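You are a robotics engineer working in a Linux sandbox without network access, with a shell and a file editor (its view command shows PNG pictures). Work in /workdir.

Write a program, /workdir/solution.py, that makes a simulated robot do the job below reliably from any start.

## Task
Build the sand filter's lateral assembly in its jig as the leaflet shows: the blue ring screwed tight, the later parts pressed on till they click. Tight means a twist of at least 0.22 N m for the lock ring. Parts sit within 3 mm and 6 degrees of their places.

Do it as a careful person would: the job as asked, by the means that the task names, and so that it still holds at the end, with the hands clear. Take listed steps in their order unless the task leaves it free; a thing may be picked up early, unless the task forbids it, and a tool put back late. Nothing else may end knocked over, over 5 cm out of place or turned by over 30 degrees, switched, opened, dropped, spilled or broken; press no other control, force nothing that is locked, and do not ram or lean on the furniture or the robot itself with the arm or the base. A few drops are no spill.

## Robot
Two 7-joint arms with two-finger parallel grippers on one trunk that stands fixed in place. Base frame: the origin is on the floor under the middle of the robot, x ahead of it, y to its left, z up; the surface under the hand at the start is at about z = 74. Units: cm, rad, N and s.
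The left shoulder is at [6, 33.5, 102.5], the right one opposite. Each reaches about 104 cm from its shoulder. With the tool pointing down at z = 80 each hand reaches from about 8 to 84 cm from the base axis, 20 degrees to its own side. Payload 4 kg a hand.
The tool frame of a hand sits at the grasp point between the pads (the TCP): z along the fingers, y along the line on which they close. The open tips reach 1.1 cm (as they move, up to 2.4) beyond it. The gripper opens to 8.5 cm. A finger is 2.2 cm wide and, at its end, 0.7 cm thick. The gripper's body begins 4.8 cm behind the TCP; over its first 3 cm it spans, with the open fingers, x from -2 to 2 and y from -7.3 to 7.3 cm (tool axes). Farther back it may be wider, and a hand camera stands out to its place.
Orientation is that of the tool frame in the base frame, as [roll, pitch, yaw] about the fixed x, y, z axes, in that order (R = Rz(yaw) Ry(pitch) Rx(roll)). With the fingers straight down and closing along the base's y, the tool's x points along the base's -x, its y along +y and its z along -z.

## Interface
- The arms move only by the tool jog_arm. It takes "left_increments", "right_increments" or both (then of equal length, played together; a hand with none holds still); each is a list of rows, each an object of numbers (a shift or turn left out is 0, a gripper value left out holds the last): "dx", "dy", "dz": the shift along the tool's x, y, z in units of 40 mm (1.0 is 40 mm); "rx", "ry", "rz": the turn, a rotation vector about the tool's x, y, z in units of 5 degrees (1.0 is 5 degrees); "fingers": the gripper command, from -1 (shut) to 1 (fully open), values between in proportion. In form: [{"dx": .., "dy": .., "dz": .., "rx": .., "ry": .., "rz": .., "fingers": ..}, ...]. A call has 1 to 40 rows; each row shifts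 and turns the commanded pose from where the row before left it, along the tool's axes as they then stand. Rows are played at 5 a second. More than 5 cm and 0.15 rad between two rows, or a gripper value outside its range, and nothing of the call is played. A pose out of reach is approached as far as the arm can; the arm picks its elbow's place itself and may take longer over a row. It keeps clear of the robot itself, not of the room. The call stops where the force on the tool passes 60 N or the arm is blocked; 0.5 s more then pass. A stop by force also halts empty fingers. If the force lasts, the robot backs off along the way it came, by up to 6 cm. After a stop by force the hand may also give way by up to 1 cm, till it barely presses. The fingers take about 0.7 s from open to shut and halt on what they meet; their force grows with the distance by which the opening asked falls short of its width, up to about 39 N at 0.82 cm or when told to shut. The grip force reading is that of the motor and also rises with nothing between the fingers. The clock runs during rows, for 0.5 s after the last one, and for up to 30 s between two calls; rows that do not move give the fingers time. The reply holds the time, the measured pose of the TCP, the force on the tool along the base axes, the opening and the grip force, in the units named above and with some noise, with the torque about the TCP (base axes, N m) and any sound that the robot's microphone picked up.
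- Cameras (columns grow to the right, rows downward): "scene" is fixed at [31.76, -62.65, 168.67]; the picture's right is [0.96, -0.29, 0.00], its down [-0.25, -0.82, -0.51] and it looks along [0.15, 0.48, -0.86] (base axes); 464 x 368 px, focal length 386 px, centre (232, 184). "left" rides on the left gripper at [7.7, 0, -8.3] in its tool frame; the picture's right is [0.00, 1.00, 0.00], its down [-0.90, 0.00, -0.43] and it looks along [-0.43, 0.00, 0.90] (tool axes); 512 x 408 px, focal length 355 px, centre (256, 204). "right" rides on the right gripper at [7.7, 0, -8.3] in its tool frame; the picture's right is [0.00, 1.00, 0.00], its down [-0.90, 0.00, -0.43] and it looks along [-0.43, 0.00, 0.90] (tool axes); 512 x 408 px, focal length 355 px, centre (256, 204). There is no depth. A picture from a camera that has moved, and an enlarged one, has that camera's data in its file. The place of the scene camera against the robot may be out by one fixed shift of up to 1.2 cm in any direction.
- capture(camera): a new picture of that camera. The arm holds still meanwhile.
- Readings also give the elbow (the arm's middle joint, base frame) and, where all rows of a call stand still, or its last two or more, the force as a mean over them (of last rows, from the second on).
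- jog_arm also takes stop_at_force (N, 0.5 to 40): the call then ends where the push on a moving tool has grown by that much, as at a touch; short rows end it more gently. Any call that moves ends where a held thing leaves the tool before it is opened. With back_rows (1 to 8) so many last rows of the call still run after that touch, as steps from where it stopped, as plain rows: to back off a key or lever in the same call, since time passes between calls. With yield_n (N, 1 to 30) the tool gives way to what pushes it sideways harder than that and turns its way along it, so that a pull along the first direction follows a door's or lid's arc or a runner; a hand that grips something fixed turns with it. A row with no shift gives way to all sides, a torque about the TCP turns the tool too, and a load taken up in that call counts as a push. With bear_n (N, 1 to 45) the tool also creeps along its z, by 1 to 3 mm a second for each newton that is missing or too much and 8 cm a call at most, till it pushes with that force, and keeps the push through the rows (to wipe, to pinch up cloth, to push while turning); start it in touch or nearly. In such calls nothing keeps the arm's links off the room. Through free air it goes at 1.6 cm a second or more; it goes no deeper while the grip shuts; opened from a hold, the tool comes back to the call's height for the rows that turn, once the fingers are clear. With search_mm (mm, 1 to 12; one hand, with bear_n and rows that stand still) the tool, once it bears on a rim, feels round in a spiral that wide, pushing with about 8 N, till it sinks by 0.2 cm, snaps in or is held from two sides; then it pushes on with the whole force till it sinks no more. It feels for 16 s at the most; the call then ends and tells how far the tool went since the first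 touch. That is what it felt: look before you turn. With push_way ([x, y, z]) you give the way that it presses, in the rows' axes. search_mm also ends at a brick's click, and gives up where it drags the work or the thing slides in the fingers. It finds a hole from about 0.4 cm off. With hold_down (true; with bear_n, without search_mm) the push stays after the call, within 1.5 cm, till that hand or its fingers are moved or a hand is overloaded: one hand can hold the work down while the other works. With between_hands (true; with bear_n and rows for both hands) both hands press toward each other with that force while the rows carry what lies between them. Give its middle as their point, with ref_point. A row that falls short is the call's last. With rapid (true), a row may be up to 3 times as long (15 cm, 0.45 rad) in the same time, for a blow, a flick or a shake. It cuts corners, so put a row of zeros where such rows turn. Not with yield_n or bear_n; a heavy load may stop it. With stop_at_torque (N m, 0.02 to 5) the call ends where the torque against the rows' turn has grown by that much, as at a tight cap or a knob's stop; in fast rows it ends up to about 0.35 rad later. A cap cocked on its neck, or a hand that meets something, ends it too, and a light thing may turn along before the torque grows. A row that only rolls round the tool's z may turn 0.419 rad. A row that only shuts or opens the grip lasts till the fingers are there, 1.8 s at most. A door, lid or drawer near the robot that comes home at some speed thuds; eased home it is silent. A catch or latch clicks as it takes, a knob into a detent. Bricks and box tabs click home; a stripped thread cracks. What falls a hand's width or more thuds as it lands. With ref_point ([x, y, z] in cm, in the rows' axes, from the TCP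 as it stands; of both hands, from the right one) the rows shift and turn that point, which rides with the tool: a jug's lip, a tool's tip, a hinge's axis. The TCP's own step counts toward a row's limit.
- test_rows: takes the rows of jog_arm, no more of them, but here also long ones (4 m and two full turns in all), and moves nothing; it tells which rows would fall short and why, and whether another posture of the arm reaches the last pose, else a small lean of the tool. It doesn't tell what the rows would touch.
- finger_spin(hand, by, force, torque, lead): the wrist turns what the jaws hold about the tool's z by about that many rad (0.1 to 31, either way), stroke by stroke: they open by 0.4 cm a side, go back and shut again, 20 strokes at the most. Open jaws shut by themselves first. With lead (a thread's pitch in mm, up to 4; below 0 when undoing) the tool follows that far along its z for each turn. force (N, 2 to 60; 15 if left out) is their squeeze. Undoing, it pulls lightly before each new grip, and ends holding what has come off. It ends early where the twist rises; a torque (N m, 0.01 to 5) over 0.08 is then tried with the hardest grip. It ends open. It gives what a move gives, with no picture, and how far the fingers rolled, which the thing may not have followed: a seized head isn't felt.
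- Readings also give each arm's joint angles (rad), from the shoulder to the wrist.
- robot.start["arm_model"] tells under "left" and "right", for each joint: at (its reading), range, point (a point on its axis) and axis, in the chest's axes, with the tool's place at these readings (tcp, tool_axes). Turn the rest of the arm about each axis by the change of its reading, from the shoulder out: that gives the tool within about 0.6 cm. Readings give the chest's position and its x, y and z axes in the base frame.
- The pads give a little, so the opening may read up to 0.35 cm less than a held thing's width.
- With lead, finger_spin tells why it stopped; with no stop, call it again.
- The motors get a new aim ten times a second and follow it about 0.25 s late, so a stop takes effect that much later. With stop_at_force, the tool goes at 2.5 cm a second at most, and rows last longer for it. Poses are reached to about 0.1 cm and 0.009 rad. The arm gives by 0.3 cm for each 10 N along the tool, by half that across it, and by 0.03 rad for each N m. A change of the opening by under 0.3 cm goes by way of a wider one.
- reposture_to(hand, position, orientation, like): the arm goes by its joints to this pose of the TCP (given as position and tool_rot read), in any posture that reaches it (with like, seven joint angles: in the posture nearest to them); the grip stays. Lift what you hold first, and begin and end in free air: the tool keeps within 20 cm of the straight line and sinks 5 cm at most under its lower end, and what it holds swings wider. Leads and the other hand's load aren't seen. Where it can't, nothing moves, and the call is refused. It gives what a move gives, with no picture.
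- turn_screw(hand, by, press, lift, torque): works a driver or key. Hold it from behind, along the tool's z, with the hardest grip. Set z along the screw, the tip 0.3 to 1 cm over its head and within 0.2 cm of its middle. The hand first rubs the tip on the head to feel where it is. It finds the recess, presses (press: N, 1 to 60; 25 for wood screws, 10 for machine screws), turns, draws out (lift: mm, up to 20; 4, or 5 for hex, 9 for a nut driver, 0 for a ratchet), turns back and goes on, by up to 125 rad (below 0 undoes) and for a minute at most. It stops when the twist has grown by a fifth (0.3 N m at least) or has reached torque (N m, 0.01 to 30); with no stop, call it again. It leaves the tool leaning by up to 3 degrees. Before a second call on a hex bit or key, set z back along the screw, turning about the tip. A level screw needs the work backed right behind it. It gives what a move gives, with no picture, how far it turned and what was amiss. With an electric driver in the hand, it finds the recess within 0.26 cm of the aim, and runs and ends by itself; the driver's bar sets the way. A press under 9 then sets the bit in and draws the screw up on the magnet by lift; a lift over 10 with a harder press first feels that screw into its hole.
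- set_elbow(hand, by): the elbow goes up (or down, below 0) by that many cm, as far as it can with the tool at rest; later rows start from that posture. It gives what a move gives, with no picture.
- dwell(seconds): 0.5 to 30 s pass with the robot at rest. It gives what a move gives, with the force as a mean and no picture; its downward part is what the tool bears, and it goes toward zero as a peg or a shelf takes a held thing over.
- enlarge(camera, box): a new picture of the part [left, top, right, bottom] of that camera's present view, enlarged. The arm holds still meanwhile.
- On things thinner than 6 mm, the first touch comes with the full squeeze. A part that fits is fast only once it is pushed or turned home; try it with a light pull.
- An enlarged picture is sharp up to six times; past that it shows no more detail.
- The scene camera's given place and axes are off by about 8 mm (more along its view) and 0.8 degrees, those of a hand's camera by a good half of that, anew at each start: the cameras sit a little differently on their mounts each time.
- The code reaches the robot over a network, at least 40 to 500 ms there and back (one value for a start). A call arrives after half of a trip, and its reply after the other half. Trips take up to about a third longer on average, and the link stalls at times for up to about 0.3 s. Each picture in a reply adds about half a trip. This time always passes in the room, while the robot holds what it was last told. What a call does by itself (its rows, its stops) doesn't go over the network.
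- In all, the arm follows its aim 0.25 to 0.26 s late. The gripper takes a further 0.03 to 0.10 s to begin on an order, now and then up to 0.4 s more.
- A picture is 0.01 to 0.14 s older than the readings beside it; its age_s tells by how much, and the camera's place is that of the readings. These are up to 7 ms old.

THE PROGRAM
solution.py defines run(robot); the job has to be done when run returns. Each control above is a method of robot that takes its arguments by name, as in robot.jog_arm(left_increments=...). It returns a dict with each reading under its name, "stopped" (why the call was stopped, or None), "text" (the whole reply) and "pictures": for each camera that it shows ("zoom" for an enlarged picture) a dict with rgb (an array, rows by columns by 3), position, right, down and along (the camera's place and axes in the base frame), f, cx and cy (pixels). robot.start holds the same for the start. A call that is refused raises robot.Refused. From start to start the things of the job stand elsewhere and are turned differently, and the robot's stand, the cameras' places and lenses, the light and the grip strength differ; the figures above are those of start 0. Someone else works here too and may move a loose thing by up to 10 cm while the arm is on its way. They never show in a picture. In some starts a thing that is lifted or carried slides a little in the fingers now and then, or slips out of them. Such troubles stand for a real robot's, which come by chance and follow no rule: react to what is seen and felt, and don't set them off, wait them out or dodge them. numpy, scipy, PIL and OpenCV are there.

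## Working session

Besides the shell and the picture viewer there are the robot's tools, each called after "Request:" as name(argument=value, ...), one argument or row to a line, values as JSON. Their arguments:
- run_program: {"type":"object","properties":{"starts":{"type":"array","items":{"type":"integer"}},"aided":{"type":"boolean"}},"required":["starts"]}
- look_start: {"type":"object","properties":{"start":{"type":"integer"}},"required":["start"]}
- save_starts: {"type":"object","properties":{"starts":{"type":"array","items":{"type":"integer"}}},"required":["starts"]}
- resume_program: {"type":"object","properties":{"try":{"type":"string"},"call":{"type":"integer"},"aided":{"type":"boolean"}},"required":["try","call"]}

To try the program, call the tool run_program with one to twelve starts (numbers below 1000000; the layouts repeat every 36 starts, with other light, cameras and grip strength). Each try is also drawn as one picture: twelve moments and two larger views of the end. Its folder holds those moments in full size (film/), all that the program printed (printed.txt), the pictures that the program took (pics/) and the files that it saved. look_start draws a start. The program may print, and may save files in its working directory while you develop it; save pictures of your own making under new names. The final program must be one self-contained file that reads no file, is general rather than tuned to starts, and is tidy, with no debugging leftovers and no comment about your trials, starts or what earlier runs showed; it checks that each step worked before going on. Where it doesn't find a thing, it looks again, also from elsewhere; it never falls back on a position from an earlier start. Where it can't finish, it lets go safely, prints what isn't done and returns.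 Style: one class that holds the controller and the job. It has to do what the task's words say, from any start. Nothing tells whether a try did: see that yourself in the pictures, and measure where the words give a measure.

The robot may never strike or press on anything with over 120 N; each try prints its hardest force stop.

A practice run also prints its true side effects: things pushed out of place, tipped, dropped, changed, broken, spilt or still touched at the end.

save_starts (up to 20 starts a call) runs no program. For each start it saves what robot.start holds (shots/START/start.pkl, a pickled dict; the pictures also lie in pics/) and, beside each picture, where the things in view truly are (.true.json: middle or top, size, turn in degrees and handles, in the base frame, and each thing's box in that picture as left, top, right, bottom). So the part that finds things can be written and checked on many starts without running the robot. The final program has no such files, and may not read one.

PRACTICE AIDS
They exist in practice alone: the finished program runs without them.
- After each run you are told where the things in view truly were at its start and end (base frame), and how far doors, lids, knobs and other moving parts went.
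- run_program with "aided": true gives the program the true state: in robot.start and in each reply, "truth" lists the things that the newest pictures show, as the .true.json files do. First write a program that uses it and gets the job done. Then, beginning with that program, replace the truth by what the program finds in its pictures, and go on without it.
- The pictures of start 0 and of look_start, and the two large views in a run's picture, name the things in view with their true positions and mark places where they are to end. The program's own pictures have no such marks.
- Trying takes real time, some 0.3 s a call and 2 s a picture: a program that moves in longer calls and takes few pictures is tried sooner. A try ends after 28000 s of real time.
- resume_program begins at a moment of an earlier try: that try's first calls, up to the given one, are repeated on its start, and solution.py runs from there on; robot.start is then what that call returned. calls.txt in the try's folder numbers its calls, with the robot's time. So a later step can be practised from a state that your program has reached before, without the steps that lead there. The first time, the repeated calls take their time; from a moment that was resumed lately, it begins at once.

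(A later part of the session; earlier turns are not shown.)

View /workdir/v/a.png

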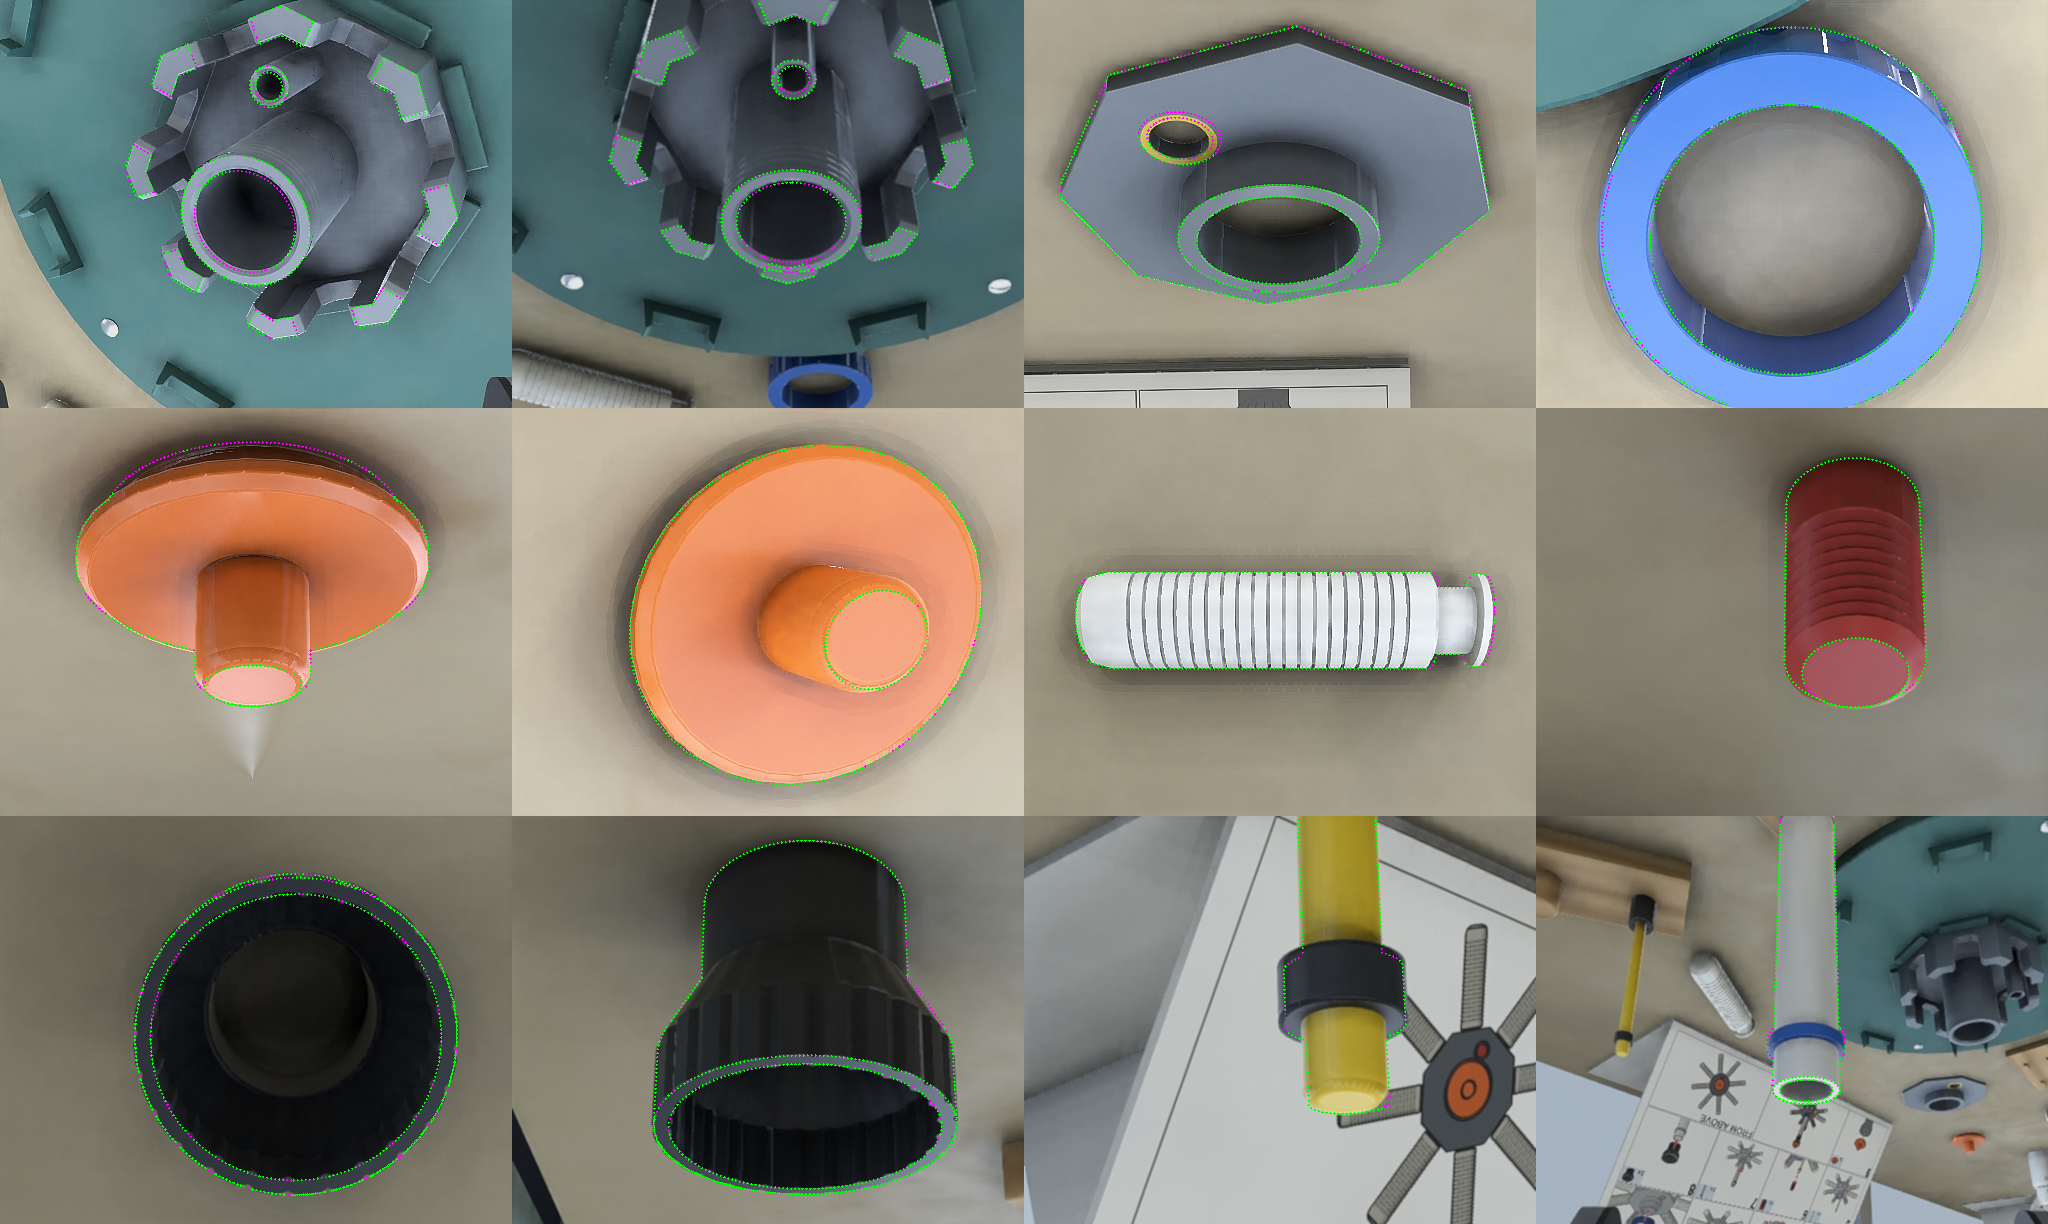

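```bash
cd /workdir && ls && cat src/a_head.py
```

```text
base0.py
base1.py
cal0_left.npy
cal0_right.npy
cal1.py
cal2.py
col.py
exp1.py
exp2.py
expc.py
geo.py
m1.py
m2.py
mont.py
pics
runs
shots
solution.py
src
start0
t_dims.py
tab.py
v
"""Builds the sand filter's lateral assembly in its jig, in the order of the leaflet.

Each hand camera is first calibrated on the hub, then the table is surveyed. Every part is
measured by fitting its model to the edges in the pictures: where it lies, how it sits in the
fingers and, once let go, whether it sits in its place.
Units are cm, rad and N. A pose is a 4 x 4 matrix; a part's origin is its middle, its z its axis.
"""
from types import SimpleNamespace as Record

import cv2
import numpy as np
from scipy.ndimage import map_coordinates
from scipy.spatial.transform import Rotation

AHEAD, LEFT, UP = np.eye(3)
SIDE = {'left': 1, 'right': -1}


# ---------------------------------------------------------------- geometry

def unit(vector):
    return vector / np.linalg.norm(vector)


def level(azimuth):
    return np.array([np.cos(azimuth), np.sin(azimuth), 0.0])


def bearing(vector):
    return np.arctan2(vector[1], vector[0])


def wrap(angle):
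    return (angle + np.pi) % (2 * np.pi) - np.pi


def angle_between(a, b):
    return np.arctan2(np.linalg.norm(np.cross(a, b)), a @ b)


def turn(vector):
    return Rotation.from_rotvec(vector).as_matrix()


def turn_vector(matrix):
    return Rotation.from_matrix(matrix).as_rotvec()


def swing(a, b):
    """The rotation vector of the shortest turn from direction a to direction b."""
    axis = np.cross(a, b)
    return angle_between(a, b) * (unit(axis) if np.linalg.norm(axis) > 1e-9 else AHEAD)


def pose_of(point=(0, 0, 0), axes=np.eye(3)):
    pose = np.eye(4)
    pose[:3, :3], pose[:3, 3] = axes, point
    return pose


def inverse(pose):
    return pose_of(-pose[:3, 3] @ pose[:3, :3], pose[:3, :3].T)


def shifted(pose, shift):
    return pose_of(pose[:3, 3] + shift, pose[:3, :3])


def carry(pose, points):
    return points @ pose[:3, :3].T + pose[:3, 3]


def gap(a, b):
    return np.linalg.norm(a[:3, 3] - b[:3, 3])


def tool_axes(azimuth, lean):
    """Fingers down with the camera toward azimuth, then turned by the rotation vector lean."""
    return turn(lean) @ np.column_stack([level(azimuth), level(azimuth - np.pi / 2), -UP])


def azimuth_and_lean(pose):
    lean = swing(-UP, pose[:3, 2])
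    return bearing(turn(-lean) @ pose[:3, 0]), lean


def circle(height, radius, corners=48, offset=0.0):
    angles = np.arange(corners) * 2 * np.pi / corners
    return np.column_stack([offset + radius * np.cos(angles), radius * np.sin(angles), np.full(corners, height)])


def resample(loop, lengths, spacing):
    """Evenly spaced points on a closed polyline, and the number of the side that each lies on."""
    ends = np.concatenate([[0], np.cumsum(lengths)])
    spots = np.arange(spacing / 2, ends[-1], spacing)
    sides = np.searchsorted(ends, spots) - 1
    share = ((spots - ends[sides]) / lengths[sides])[:, None]
    return loop[sides] * (1 - share) + np.roll(loop, -1, axis=0)[sides] * share, sides
```

```bash
cd /workdir && cat src/b_models.py && cat src/c_vision.py
```

```text
# ---------------------------------------------------------------- the parts and the hand

def piece(colour, *profile, corners=48):
    """A convex piece of a part: the hull of the circles (height, radius) about its axis."""
    return Record(colour=colour, profile=np.array(profile),
                  points=np.vstack([circle(height, radius, corners) for height, radius in profile]))


def post_top(azimuth):
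    """The top face of the hub's post at that corner of the octagon."""
    a, b = level(azimuth - np.pi / 8), level(azimuth + np.pi / 8)
    to_a, to_b = np.cross(UP, a), np.cross(b, UP)
    return np.array([5.5 * a + 1.18 * to_a, 5.953 * level(azimuth), 5.5 * b + 1.18 * to_b,
                     4.7 * b + 1.18 * to_b, 5.087 * level(azimuth), 4.7 * a + 1.18 * to_a]) + 0.35 * UP


SPIGOT = 3.7            # from the hub's axis, along its x
HUB_HEIGHT = 4.5        # of its middle over the table
JIG_RADIUS, JIG_HEIGHT = 15.5, 1.2
HUB = Record(name='hub', pieces=[],
             rims=[circle(3.3, 2.096), circle(3.3, 1.637), circle(1.33, 0.615, offset=SPIGOT),
                   circle(1.33, 0.432, offset=SPIGOT)] + [post_top(k * np.pi / 4) for k in range(8)])

LATERAL = Record(
    name='lateral', rims=[],
    pieces=[piece('white', (-5.45, 1.25), (-5.2, 1.25)), piece('white', (-5.2, 0.9), (-4.05, 0.9)),
            piece('white', (-4.05, 1.3), (4.75, 1.3), (5.3, 1.15), (5.45, 0.85))])
COVER = Record(
    name='hub cover',
    rims=[circle(0.9, 2.7), circle(0.9, 2.2), circle(-0.4, 1.0, offset=SPIGOT), circle(-0.4, 0.8, offset=SPIGOT)],
    pieces=[piece('grey', (-0.9, 5.95), (-0.4, 5.95), corners=8), piece('grey', (-0.4, 2.7), (0.9, 2.7))])
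RING = Record(
    name='lock ring', rims=[circle(0.8, 2.15)],
    pieces=[piece('blue', (-0.8, 2.88), (0.8, 2.88))])
TUBE = Record(
    name='air bleed tube', rims=[],
    pieces=[piece('yellow', (-6.25, 0.4), (6.25, 0.4)), piece('black', (4.85, 0.6), (5.45, 0.6))])
SCREEN = Record(
    name='bleed screen', rims=[circle(1.3, 0.6)],
    pieces=[piece('red', (-1.3, 0.8), (1.1, 0.8), (1.3, 0.6))])
STANDPIPE = Record(
    name='standpipe', rims=[circle(9.5, 1.6), circle(9.5, 1.25)],
    pieces=[piece('white', (-9.5, 1.6), (9.5, 1.6)), piece('blue', (6.7, 1.9), (7.3, 1.9))])
CUP = Record(
    name='diffuser cup', rims=[circle(2.5, 2.77), circle(2.5, 2.5)],
    pieces=[piece('black', (-2.5, 2.0), (-0.5, 2.0)), piece('black', (-0.5, 2.0), (1.0, 2.77), (2.5, 2.77))])
SHIELD = Record(
    name='sand shield', rims=[circle(1.4, 0.75)],
    pieces=[piece('orange', (-1.4, 2.4), (-0.8, 2.4)), piece('orange', (-0.8, 2.8), (-0.55, 2.8), (-0.4, 2.6)),
            piece('orange', (-0.4, 0.9), (1.25, 0.9), (1.4, 0.75))])

WRIST, UPPER_ARM, FOREARM = 31.0, 42.1, 31.45


def tip_reach(opening):
    """How far the finger tips stand beyond the TCP."""
    return np.sqrt(5.715 ** 2 - (opening / 2 - 0.5) ** 2) - 3.26


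def hand_boxes(opening):
    """The hand as boxes [low, high] in the tool frame: first the fingers, then the rest."""
    half, tip = opening / 2, tip_reach(opening)
    finger = [((-1.1, half, tip - 3.8), (1.1, half + 0.75, tip)),
              ((-1.1, half + 0.7, tip - 4.0), (1.1, half + 1.45, tip - 0.7)),
              ((-1.95, half + 0.2, -6.0), (1.95, half + 3.1, tip - 3.5))]
    boxes = []
    for (x0, y0, z0), (x1, y1, z1) in finger:
        boxes += [((x0, y0, z0), (x1, y1, z1)), ((x0, -y1, z0), (x1, -y0, z1))]
    boxes += [((-2.0, -7.0, -10.0), (2.0, 7.0, -4.8)),          # knuckles
              ((-4.4, -4.4, -36.0), (4.4, 4.4, -7.8)),          # palm and wrist
              ((4.0, -2.3, -13.0), (11.0, 2.3, -7.0)),          # camera
              ((4.0, -4.6, -22.0), (9.5, 4.6, -13.0))]          # the wrist's own camera housing
    return np.array(boxes)


# ---------------------------------------------------------------- pictures

def project(view, points):
    seen = (points - view.camera[:3, 3]) @ view.camera[:3, :3]
    return view.centre + view.focal * seen[..., :2] / np.maximum(seen[..., 2:], 0.5)


def at_height(view, pixels, height):
    """Where the rays through these pixels meet a level plane."""
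    flat = (np.asarray(pixels, float) - view.centre) / view.focal
    rays = np.concatenate([flat, np.ones_like(flat[..., :1])], axis=-1) @ view.camera[:3, :3].T
    return view.camera[:3, 3] + rays * (height - view.camera[2, 3]) / rays[..., 2:]


def sample(image, pixels, outside=0.0):
    return map_coordinates(image, [pixels[..., 1], pixels[..., 0]], order=1, cval=outside)


def pixels_per_cm(view, point):
    return view.focal / max((point - view.camera[:3, 3]) @ view.camera[:3, 2], 3.0)


def tints(rgb):
    """Red and blue against green as logarithms, and the brightness, for each pixel."""
    soft = cv2.GaussianBlur(rgb.astype(np.float32), (0, 0), 0.7) + 4
    return np.log(soft[..., 0] / soft[..., 1]), np.log(soft[..., 2] / soft[..., 1]), soft.mean(axis=2)


def table_tint(pictures):
    """The commonest beige in these pictures of one camera: the white balance for it."""
    red, blue, light = (np.concatenate([x.ravel() for x in band]) for band in zip(*map(tints, pictures)))
    beige = (abs(red - 0.07) < 0.13) & (abs(blue + 0.15) < 0.11) & (light > 60) & (light < 225)
    tint = np.array([0.07, -0.15])
    for radius in (1.0, 0.08, 0.04, 0.03):
        near = beige & (np.hypot(red - tint[0], blue - tint[1]) < radius)
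        if near.any():
            tint = np.array([np.median(red[near]), np.median(blue[near])])
    return tint


def colour_masks(rgb, tint):
    """Sorts the pixels by colour, judged against the table's tint and brightness."""
    red, blue, light = tints(rgb)
    red, blue = red - tint[0], blue - tint[1]
    table = (abs(red + 0.4 * blue) < 0.055) & (abs(blue) < 0.07)
    green = (red < -0.3) & (blue > 0.03) & (blue < 0.33)
    known = np.concatenate([light[table], light[green] / 0.7])
    light = light / np.median(known if known.size > 2000 else light)
    neutral = (abs(red + 0.07) < 0.075) & (blue > 0.07) & (blue < 0.22)
    lit = light > 0.14
    masks = {'table': table & (light > 0.3), 'green': green & lit,
             'wood': (red > 0.04) & (red < 0.3) & (blue < -0.05) & (blue > -0.36) & lit,
             'paper': neutral & (light > 0.7), 'white': neutral & (light > 1.03),
             'grey': (red < -0.07) & (red > -0.27) & (blue > 0.18) & (blue < 0.38) & (light > 0.3) & (light < 1.3),
             'blue': (red < -0.25) & (blue > 0.42) & lit,
             'red': (red > 0.42) & (abs(blue - 0.06) < 0.2) & lit,
             'orange': (red > 0.3) & (blue < -0.16) & lit,
             'yellow': (abs(red) < 0.22) & (blue < -0.36) & lit,
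             'black': light < 0.3}
    return {name: mask.astype(np.float32) for name, mask in masks.items()}


def visible(view, points):
    """Which points lie inside the picture and not behind the camera's own fingers."""
    pixels = project(view, points)
    inside = np.all((pixels > 3) & (pixels < np.array(view.rgb.shape[1::-1]) - 4), axis=-1)
    to_tool = inverse(view.tool)
    eye = carry(to_tool, view.camera[:3, 3])
    rays = carry(to_tool, points) - eye
    cuts = (hand_boxes(view.opening)[:8, :, None] - eye) / np.where(rays == 0, 1e-9, rays)
    enter, leave = cuts.min(axis=1).max(axis=-1), cuts.max(axis=1).min(axis=-1)
    return inside & ~np.any((enter < leave) & (enter > 0) & (enter < 0.97), axis=0)


def hulls(kind, pose, view):
    """For each piece of a part, the corners of its outline in the picture and on the part."""
    found = []
    for body in kind.pieces:
        pixels = project(view, carry(pose, body.points))
        order = cv2.convexHull(pixels.astype(np.float32), returnPoints=False).ravel()
        found.append((pixels[order], body.points[order], body.colour))
    return found


def silhouette(view, polygons):
    mask = np.zeros(view.rgb.shape[:2], np.uint8)
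    for polygon in polygons:
        cv2.fillPoly(mask, [np.round(polygon * 16).astype(np.int32)], 1, shift=4)
    return mask


def edges(kind, pose, view, spacing=4.0):
    """Points along the edges that a part shows: (on the part, normal in the picture, colour inside)."""
    loops = hulls(kind, pose, view)
    covered = silhouette(view, [pixels for pixels, _, _ in loops])
    for rim in kind.rims:
        points = carry(pose, rim)
        if unit(view.camera[:3, 3] - points[0]) @ pose[:3, 2] > 0.2:
            loops.append((project(view, points), rim, None))
    found = []
    for pixels, corners, colour in loops:
        steps = np.roll(pixels, -1, axis=0) - pixels
        lengths = np.linalg.norm(steps, axis=1) + 1e-9
        points, sides = resample(corners, lengths, np.clip(lengths.sum() / 24, 1.0, spacing))
        normals = (steps[:, ::-1] * [1, -1] / lengths[:, None])[sides]
        keep = visible(view, carry(pose, points))
        if colour:
            keep &= sample(covered, project(view, carry(pose, points)) + 2.0 * normals) == 0
        if keep.any():
            found.append((points[keep], normals[keep], colour))
    return found


def edge_offsets(view, pixels, normals, colour, reach):
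    """How far along its normal the likeliest edge lies from each pixel, and whether there is one."""
    step = max(0.5, reach / 16)
    offsets = np.arange(-round(reach / step) - 4, round(reach / step) + 5) * step
    spots = (pixels[:, None] + offsets[None, :, None] * normals[:, None]).astype(np.float32)
    profile = cv2.remap(view.soft, spots[..., 0], spots[..., 1], cv2.INTER_LINEAR, borderMode=cv2.BORDER_REPLICATE)
    slope = np.linalg.norm(profile[:, 5:-3] - profile[:, 3:-5], axis=2)
    merit = np.sqrt(slope) * np.exp(-0.6 * (offsets[4:-4] / reach) ** 2)
    if colour:
        mask = sample(view.masks[colour], spots)
        merit *= 0.3 + np.maximum(mask[:, :-8] + mask[:, 1:-7] - mask[:, 8:] - mask[:, 7:-1], 0) / 2
    peak = (slope[:, 1:-1] >= slope[:, :-2]) & (slope[:, 1:-1] > slope[:, 2:])
    rows, best = np.arange(len(pixels)), np.argmax(merit[:, 1:-1] * peak, axis=1) + 1
    before, top, after = (slope[rows, best + k] for k in (-1, 0, 1))
    fine = np.clip(0.5 * (before - after) / np.minimum(before - 2 * top + after, -1e-6), -0.5, 0.5)
    return offsets[best + 4] + fine * step, peak[rows, best - 1] & (top > 0.22)


def edge_equations(kind, pose, view, reach):
    """Edge offsets in cm, their derivatives by the part's and the camera's motion, and the count sought."""
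    scale = pixels_per_cm(view, pose[:3, 3])
    axes, equations, sought = view.camera[:3, :3], [np.zeros((0, 13))], 0
    for points, normals, colour in edges(kind, pose, view):
        points = carry(pose, points)
        offsets, found = edge_offsets(view, project(view, points), normals, colour, max(reach * scale, 2.0))
        seen = (points - view.camera[:3, 3]) @ axes
        slant = -np.sum(normals * seen[:, :2], axis=1) / seen[:, 2]
        slope = np.column_stack([normals, slant]) * view.focal / seen[:, 2:]
        in_base = slope @ axes.T
        rows = np.column_stack([offsets, in_base, np.cross(points - pose[:3, 3], in_base),
                                -slope, np.cross(slope, seen)])
        equations.append(rows[found] / scale)
        sought += len(points)
    return np.vstack(equations), sought


def fit(kind, pose, views, spread, reaches=(0.8, 0.5, 0.3, 0.2, 0.12, 0.08), frame=np.eye(3), lens=0.0):
    """Moves a part's pose until its edges lie on those in the views.

    spread is the doubt about the given pose: three shifts and three turns in the axes of frame.
    With lens > 0 the camera's mounting is fitted too, and the views are corrected in place.
    Returns the pose and the share of its edges that were found there.
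    """
    doubt = np.concatenate([spread, np.repeat([0.5, 0.01], 3) * lens]) + 1e-6
    basis = np.eye(12)
    basis[:3, :3] = basis[3:6, 3:6] = frame
    total = np.zeros(12)
    for reach in reaches:
        blocks, noise = [], []
        for view in views:
            rows = edge_equations(kind, pose, view, reach)[0]
            blocks.append(rows)
            noise.append(np.full(len(rows), max(reach / 4, 0.5 / pixels_per_cm(view, pose[:3, 3]))))
        weight = np.concatenate([np.full(len(rows), min(1, 60 / (len(rows) + 1))) for rows in blocks])
        rows, noise = np.vstack(blocks), np.concatenate(noise)
        offsets, slopes = rows[:, 0], rows[:, 1:] @ basis
        change = np.zeros(12)
        for slack in (4, 2, 1, 1, 1):
            trust = weight / noise ** 2 / (1 + ((offsets - slopes @ change) / (slack * noise)) ** 2) ** 2
            change = np.linalg.solve(slopes.T * trust @ slopes + np.diag(doubt ** -2.0),
                                     slopes.T @ (trust * offsets) - total / doubt ** 2)
        total += change
        pose = pose_of(pose[:3, 3] + frame @ change[:3], turn(frame @ change[3:6]) @ pose[:3, :3])
        for view in views if lens else ():
            view.camera = view.camera @ pose_of(change[6:9], turn(change[9:]))
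    return pose, support(kind, pose, views)


def support(kind, pose, views):
    """The share of a part's edges that the views show where the pose puts them."""
    hits = sought = 0
    for view in views:
        rows, count = edge_equations(kind, pose, view, 0.1)
        hits += np.sum(abs(rows[:, 0]) < max(0.05, 0.8 / pixels_per_cm(view, pose[:3, 3])))
        sought += count
    return hits / max(sought, 30)
```

```bash
cd /workdir && cat base1.py && cat t_dims.py && cat tab.py && cat geo.py && cat mont.py
```

```text
import numpy as np
from scipy.spatial.transform import Rotation as Rot
UP=np.array([0,0,1.])
DOWN=np.diag([-1.,1.,-1.])
def unit(v): return np.asarray(v,float)/np.linalg.norm(v)
def rot(v): return Rot.from_rotvec(v).as_matrix()
def Rz(a): return rot([0,0,a])
def Ry(a): return rot([0,a,0])
def wrap(a): return (a+np.pi)%(2*np.pi)-np.pi
def level(a): return np.array([np.cos(a),np.sin(a),0.])
def frame(az,lean=np.zeros(3)):
    "tool down, camera toward azimuth az, then leaned"
    return rot(lean)@Rz(az-np.pi)@DOWN
def split(R):
    c=np.cross(-UP,R[:,2]); n=np.linalg.norm(c)
    lean=c/n*np.arctan2(n,-R[2,2]) if n>1e-9 else np.zeros(3)
    x=rot(-lean)@R[:,0]
    return np.arctan2(x[1],x[0]),lean
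class B:
    def __init__(s,robot):
        s.robot=robot; s.r=robot.start
        s.sh={h:np.array(s.r['chest position'])+s.r['arm_model'][h]['point'][1] for h in ('left','right')}
        s.aim={h:s.pose(h) for h in s.sh}
    def pose(s,h):
        return np.array(s.r[h+'_position']), Rot.from_euler('xyz',s.r[h+'_tool_rot']).as_matrix()
    def posture(s,h,p,R):
        d=p-31*R[:,2]-s.sh[h]; D=np.linalg.norm(d); u=d/D
        n=unit(np.cross(UP,u)); c=np.clip((D*D+31.45**2-42.1**2)/(2*D*31.45),-1,1)
        F=c*u-np.sqrt(1-c*c)*np.cross(u,n)
        hinge=np.cross(F,R[:,2]); bend=np.arctan2(np.linalg.norm(hinge),F@R[:,2])
        if hinge@n<0: hinge,bend=-hinge,-bend
        ref=np.cross(R[:,2],hinge)
        return D,bend,np.arctan2(ref@R[:,1],ref@R[:,0])
    def path(s,h,p1,R1,step,turn):
        p0,R0=s.aim[h]; a0,l0=split(R0); a1,l1=split(R1)
        q=s.r[h+'_joint angles'][6]*(-1 if h=='left' else 1)
        da=wrap(a1-a0)
        ro=np.unwrap([s.posture(h,p0+(p1-p0)*t,frame(a0+da*t,l0+(l1-l0)*t))[2] for t in np.linspace(0,1,12)])
        end=ro[-1]+2*np.pi*round((q-ro[0])/(2*np.pi))
        if abs(end)>np.pi+0.05 and abs(da)+np.linalg.norm(p1-p0)/30>0.25: da-=2*np.pi*np.sign(end)
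        n=int(max(1,np.ceil(np.linalg.norm(p1-p0)/step),np.ceil((abs(da)+np.linalg.norm(l1-l0))/turn)))
        return [(p0+(p1-p0)*t,frame(a0+da*t,l0+(l1-l0)*t)) for t in np.arange(1,n+1)/n]
    def play(s,h,poses,fingers=None,rest=0,**kw):
        for i in range(0,len(poses),38):
            p0,R0=s.aim[h]; rows=[]
            for p,R in poses[i:i+38]:
                d=R0.T@(p-p0)/4; w=np.degrees(Rot.from_matrix(R0.T@R).as_rotvec())/5
                rows.append(dict(zip(('dx','dy','dz','rx','ry','rz'),map(float,np.r_[d,w])))); p0,R0=p,R
            if fingers is not None: rows[0]['fingers']=float(np.clip(fingers/4.25-1,-1,1))
            s.r=s.robot.jog_arm(**{h+'_increments':rows+[{}]*rest},**kw)
            p,R=s.pose(h); e=Rot.from_matrix(R@R0.T).as_rotvec()
            k=1 if s.r['stopped'] or np.linalg.norm(p-p0)>0.35 or np.linalg.norm(e)>0.02 else 0.3
            s.aim[h]=(p0+k*(p-p0),rot(k*e)@R0)
            if s.r['stopped']: break
        return s.r
    def move(s,h,p,R=None,step=4.0,turn=0.14,**kw):
        p=np.array(p,float)
        if R is None: R=s.aim[h][1]
        s.play(h,s.path(h,p,R,step,turn),**kw)
        p1,R1=s.pose(h)
        if s.r['stopped'] or np.linalg.norm(p1-p)>0.4: print(' ',h,'move',np.round(p,2),'err',np.round(p1-p,2),str(s.r['stopped'])[14:60],s.r[h+'_wrist_force'])
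        return s.r
    def grip(s,h,w):
        s.r=s.robot.jog_arm(**{h+'_increments':[dict(fingers=float(np.clip(w/4.25-1,-1,1)))]})
        return s.r[h+'_gripper_width']
import pickle,sys
for f in ('a_head','b_models','c_vision'): exec(open(f'/workdir/src/{f}.py').read())
np.set_printoptions(precision=3,suppress=True,linewidth=200)
def mkview(p,pos,rot,cal,tint,opening=8.5):
    R=np.array([p['right'],p['down'],p['along']]).T; u,_,vt=np.linalg.svd(R)
    cam=pose_of(p['position'],u@vt)@pose_of(cal[:3],turn(cal[3:6]))
    rgb=np.asarray(p['rgb'])
    return Record(rgb=rgb,soft=8*np.log(cv2.GaussianBlur(rgb.astype(np.float32),(0,0),0.8)+40),camera=cam,focal=p['f'],centre=np.array([p['cx'],p['cy']])-0.5,
        tool=pose_of(pos,Rotation.from_euler('xyz',rot).as_matrix()),opening=opening,masks=colour_masks(rgb,tint))
def draw(kind,pose,view,im=None):
    im=view.rgb.copy() if im is None else im
    for pts,n,c in edges(kind,pose,view):
        px=project(view,carry(pose,pts)); off,ok=edge_offsets(view,px,n,c,max(2,0.1*pixels_per_cm(view,pose[:3,3])))
        for p,o,k in zip(px,off,ok):
            cv2.circle(im,tuple(np.round(p*16).astype(int)),10,(0,255,0) if k and abs(o)<max(.8,.05*pixels_per_cm(view,pose[:3,3])) else (255,0,255),-1,shift=4)
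    return im
if __name__=='__main__':
    V=pickle.load(open('runs/006_start0/views.pkl','rb'))+[v for v in pickle.load(open('runs/007_start0/views.pkl','rb')) if 'zoom' in v]
    tint={h:table_tint([v['full']['rgb'] for v in V if v['h']==h]) for h in SIDE}; print(tint)
    cal={h:np.load(f'cal0_{h}.npy')[:6] for h in SIDE}
    def vs(n,h=None): return [mkview(v['zoom'],v['pos'],v['rot'],cal[v['h']],tint[v['h']]) for v in V if v['name'].startswith(n) and h in (None,v['h'])]
    ims=[]
    up=lambda p,yaw=0: pose_of(p,turn(UP*np.radians(yaw)))
    for kind,n,h,pose in ((HUB,'hub','left',up([49.5,-5.5,78.5],180)),(HUB,'hub','right',up([49.5,-5.5,78.5],180)),(COVER,'cover',None,up([64.3,20.6,74.9],-139)),(RING,'ring',None,up([68.2,-3.4,74.8])),(SHIELD,'shield',None,up([69.3,40.1,75.4])),
        (LATERAL,'lat',None,pose_of([49.7,34.8,75.2],turn(swing(UP,level(np.radians(-164)))))),(SCREEN,'screen',None,up([46.4,-42.2,75.3])),(CUP,'cup',None,up([56.3,-44.2,76.5])),(TUBE,'tube',None,up([63.8,-28.4,82.05])),(STANDPIPE,'pipe',None,up([50.5,-25.9,84.4]))):
        views=vs(n,h); c0=views[0].camera.copy()
        p,s=fit(kind,pose,views,np.array([.5,.5,.5,.05,.05,.05]),lens=1. if kind is HUB else 0.,reaches=(.3,.3,.2,.12,.08,.08))
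        print(kind.name,p[:3,3]-pose[:3,3],turn_vector(p[:3,:3]@pose[:3,:3].T),round(s,2))
        if kind is HUB:
            d=inverse(c0)@views[0].camera; print('  dcal',d[:3,3],turn_vector(d[:3,:3])); cal[h]=cal[h]+np.r_[d[:3,3],turn_vector(d[:3,:3])]
        ims.append(draw(kind,p,views[-1]))
        if kind in (SHIELD,CUP): ims.append(draw(kind,p,views[0]))
    cv2.imwrite('v/a.png',np.vstack([np.hstack(ims[i:i+4]) for i in (0,4,8)])[...,::-1])
import json,pickle,glob,numpy as np
for s in range(20):
    things={}
    for c in ('scene','left','right'):
        for t in json.load(open(f'shots/{s}/pics/000_{c}.true.json'))['things']:
            things[(t['name'],tuple(t['centre']))]=t
    st=pickle.load(open(f'shots/{s}/start.pkl','rb'))
    print('---',s,'L',st['left_position'],'R',st['right_position'],'chest',st['chest position'], 'sh', st['arm_model']['left']['point'][1])
    print('  lat',' '.join(f"({t['centre'][0]:.0f},{t['centre'][1]:.0f},{t['centre'][2]:.1f},{t['yaw']:.0f},t{t['tilt']})" for k,t in things.items() if 'lateral' in k[0]))
    print('  ',' '.join(f"{k[0].split()[-1]}({t['centre'][0]:.0f},{t['centre'][1]:.0f},{t['centre'][2]:.1f},{t['yaw']:.0f},t{t['tilt']})" for k,t in things.items() if 'lateral' not in k[0]))
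import numpy as np, cv2, pickle
from scipy.spatial.transform import Rotation as Rot
from scipy.optimize import least_squares
from scipy.ndimage import map_coordinates, gaussian_filter
class Cam:
    def __init__(s,p,cal=np.zeros(6)):
        s.p=p; s.rgb=np.asarray(p['rgb']); 
        R=np.array([p['right'],p['down'],p['along']]).T
        u,_,vt=np.linalg.svd(R); s.R0=u@vt; s.t0=np.array(p['position'],float)
        s.f=p['f']; s.c=np.array([p['cx'],p['cy']]); s.set(cal)
    def set(s,cal):
        s.R=s.R0@Rot.from_rotvec(cal[3:6]).as_matrix(); s.t=s.t0+s.R0@cal[:3]; return s
    def proj(s,P):
        d=(np.asarray(P,float)-s.t)@s.R
        return s.c+s.f*d[...,:2]/d[...,2:]-0.5   # array index coords
    def ray(s,uv):
        uv=np.asarray(uv,float)+0.5
        d=np.concatenate([(uv-s.c)/s.f,np.ones(uv.shape[:-1]+(1,))],-1)
        return d@s.R.T
    def onz(s,uv,z):
        d=s.ray(uv); return s.t+d*((z-s.t[2])/d[...,2])[...,None]
    def plane(s,o,a,b,ra,rb,ppc=60):
        A,Bb=np.meshgrid(np.arange(ra[0]*ppc,ra[1]*ppc)/ppc,np.arange(rb[0]*ppc,rb[1]*ppc)/ppc)
        P=np.array(o)+A[...,None]*np.array(a)+Bb[...,None]*np.array(b)
        uv=s.proj(P).astype(np.float32)
        im=cv2.remap(s.rgb,uv[...,0],uv[...,1],cv2.INTER_CUBIC)
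        return im
def grid(im,ra,rb,ppc,step=0.5):
    im=im.copy(); ov=im.copy()
    for x in np.arange(np.ceil(ra[0]/step)*step,ra[1],step):
        X=int(round((x-ra[0])*ppc)); cv2.line(ov,(X,0),(X,im.shape[0]),(255,0,0) if abs(x-round(x))<1e-6 else (255,255,0),1)
        if abs(x-round(x))<1e-6: cv2.putText(im,f'{x:.0f}',(X+2,12),0,0.4,(255,255,0))
    for y in np.arange(np.ceil(rb[0]/step)*step,rb[1],step):
        Y=int(round((y-rb[0])*ppc)); cv2.line(ov,(0,Y),(im.shape[1],Y),(255,0,0) if abs(y-round(y))<1e-6 else (255,255,0),1)
        if abs(y-round(y))<1e-6: cv2.putText(im,f'{y:.0f}',(2,Y-2),0,0.4,(255,255,0))
    return cv2.addWeighted(im,0.7,ov,0.3,0)
def save(f,im): cv2.imwrite(f,im[...,::-1])
import sys
from PIL import Image, ImageDraw
def mont(files,out,cols=3,scale=1.0,label=True):
    ims=[Image.open(f).convert('RGB') for f in files]
    w=int(max(i.width for i in ims)*scale);h=int(max(i.height for i in ims)*scale)
    rows=(len(ims)+cols-1)//cols
    M=Image.new('RGB',(w*cols,h*rows))
    for k,i in enumerate(ims):
        i=i.resize((int(i.width*scale),int(i.height*scale)),Image.LANCZOS)
        if label: ImageDraw.Draw(i).text((3,3),files[k].replace('pics/','')[-32:],fill=(255,255,0))
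        M.paste(i,((k%cols)*w,(k//cols)*h))
    M.save(out)
if __name__=='__main__':
    mont(sys.argv[4:],sys.argv[1],int(sys.argv[2]),float(sys.argv[3]))
```

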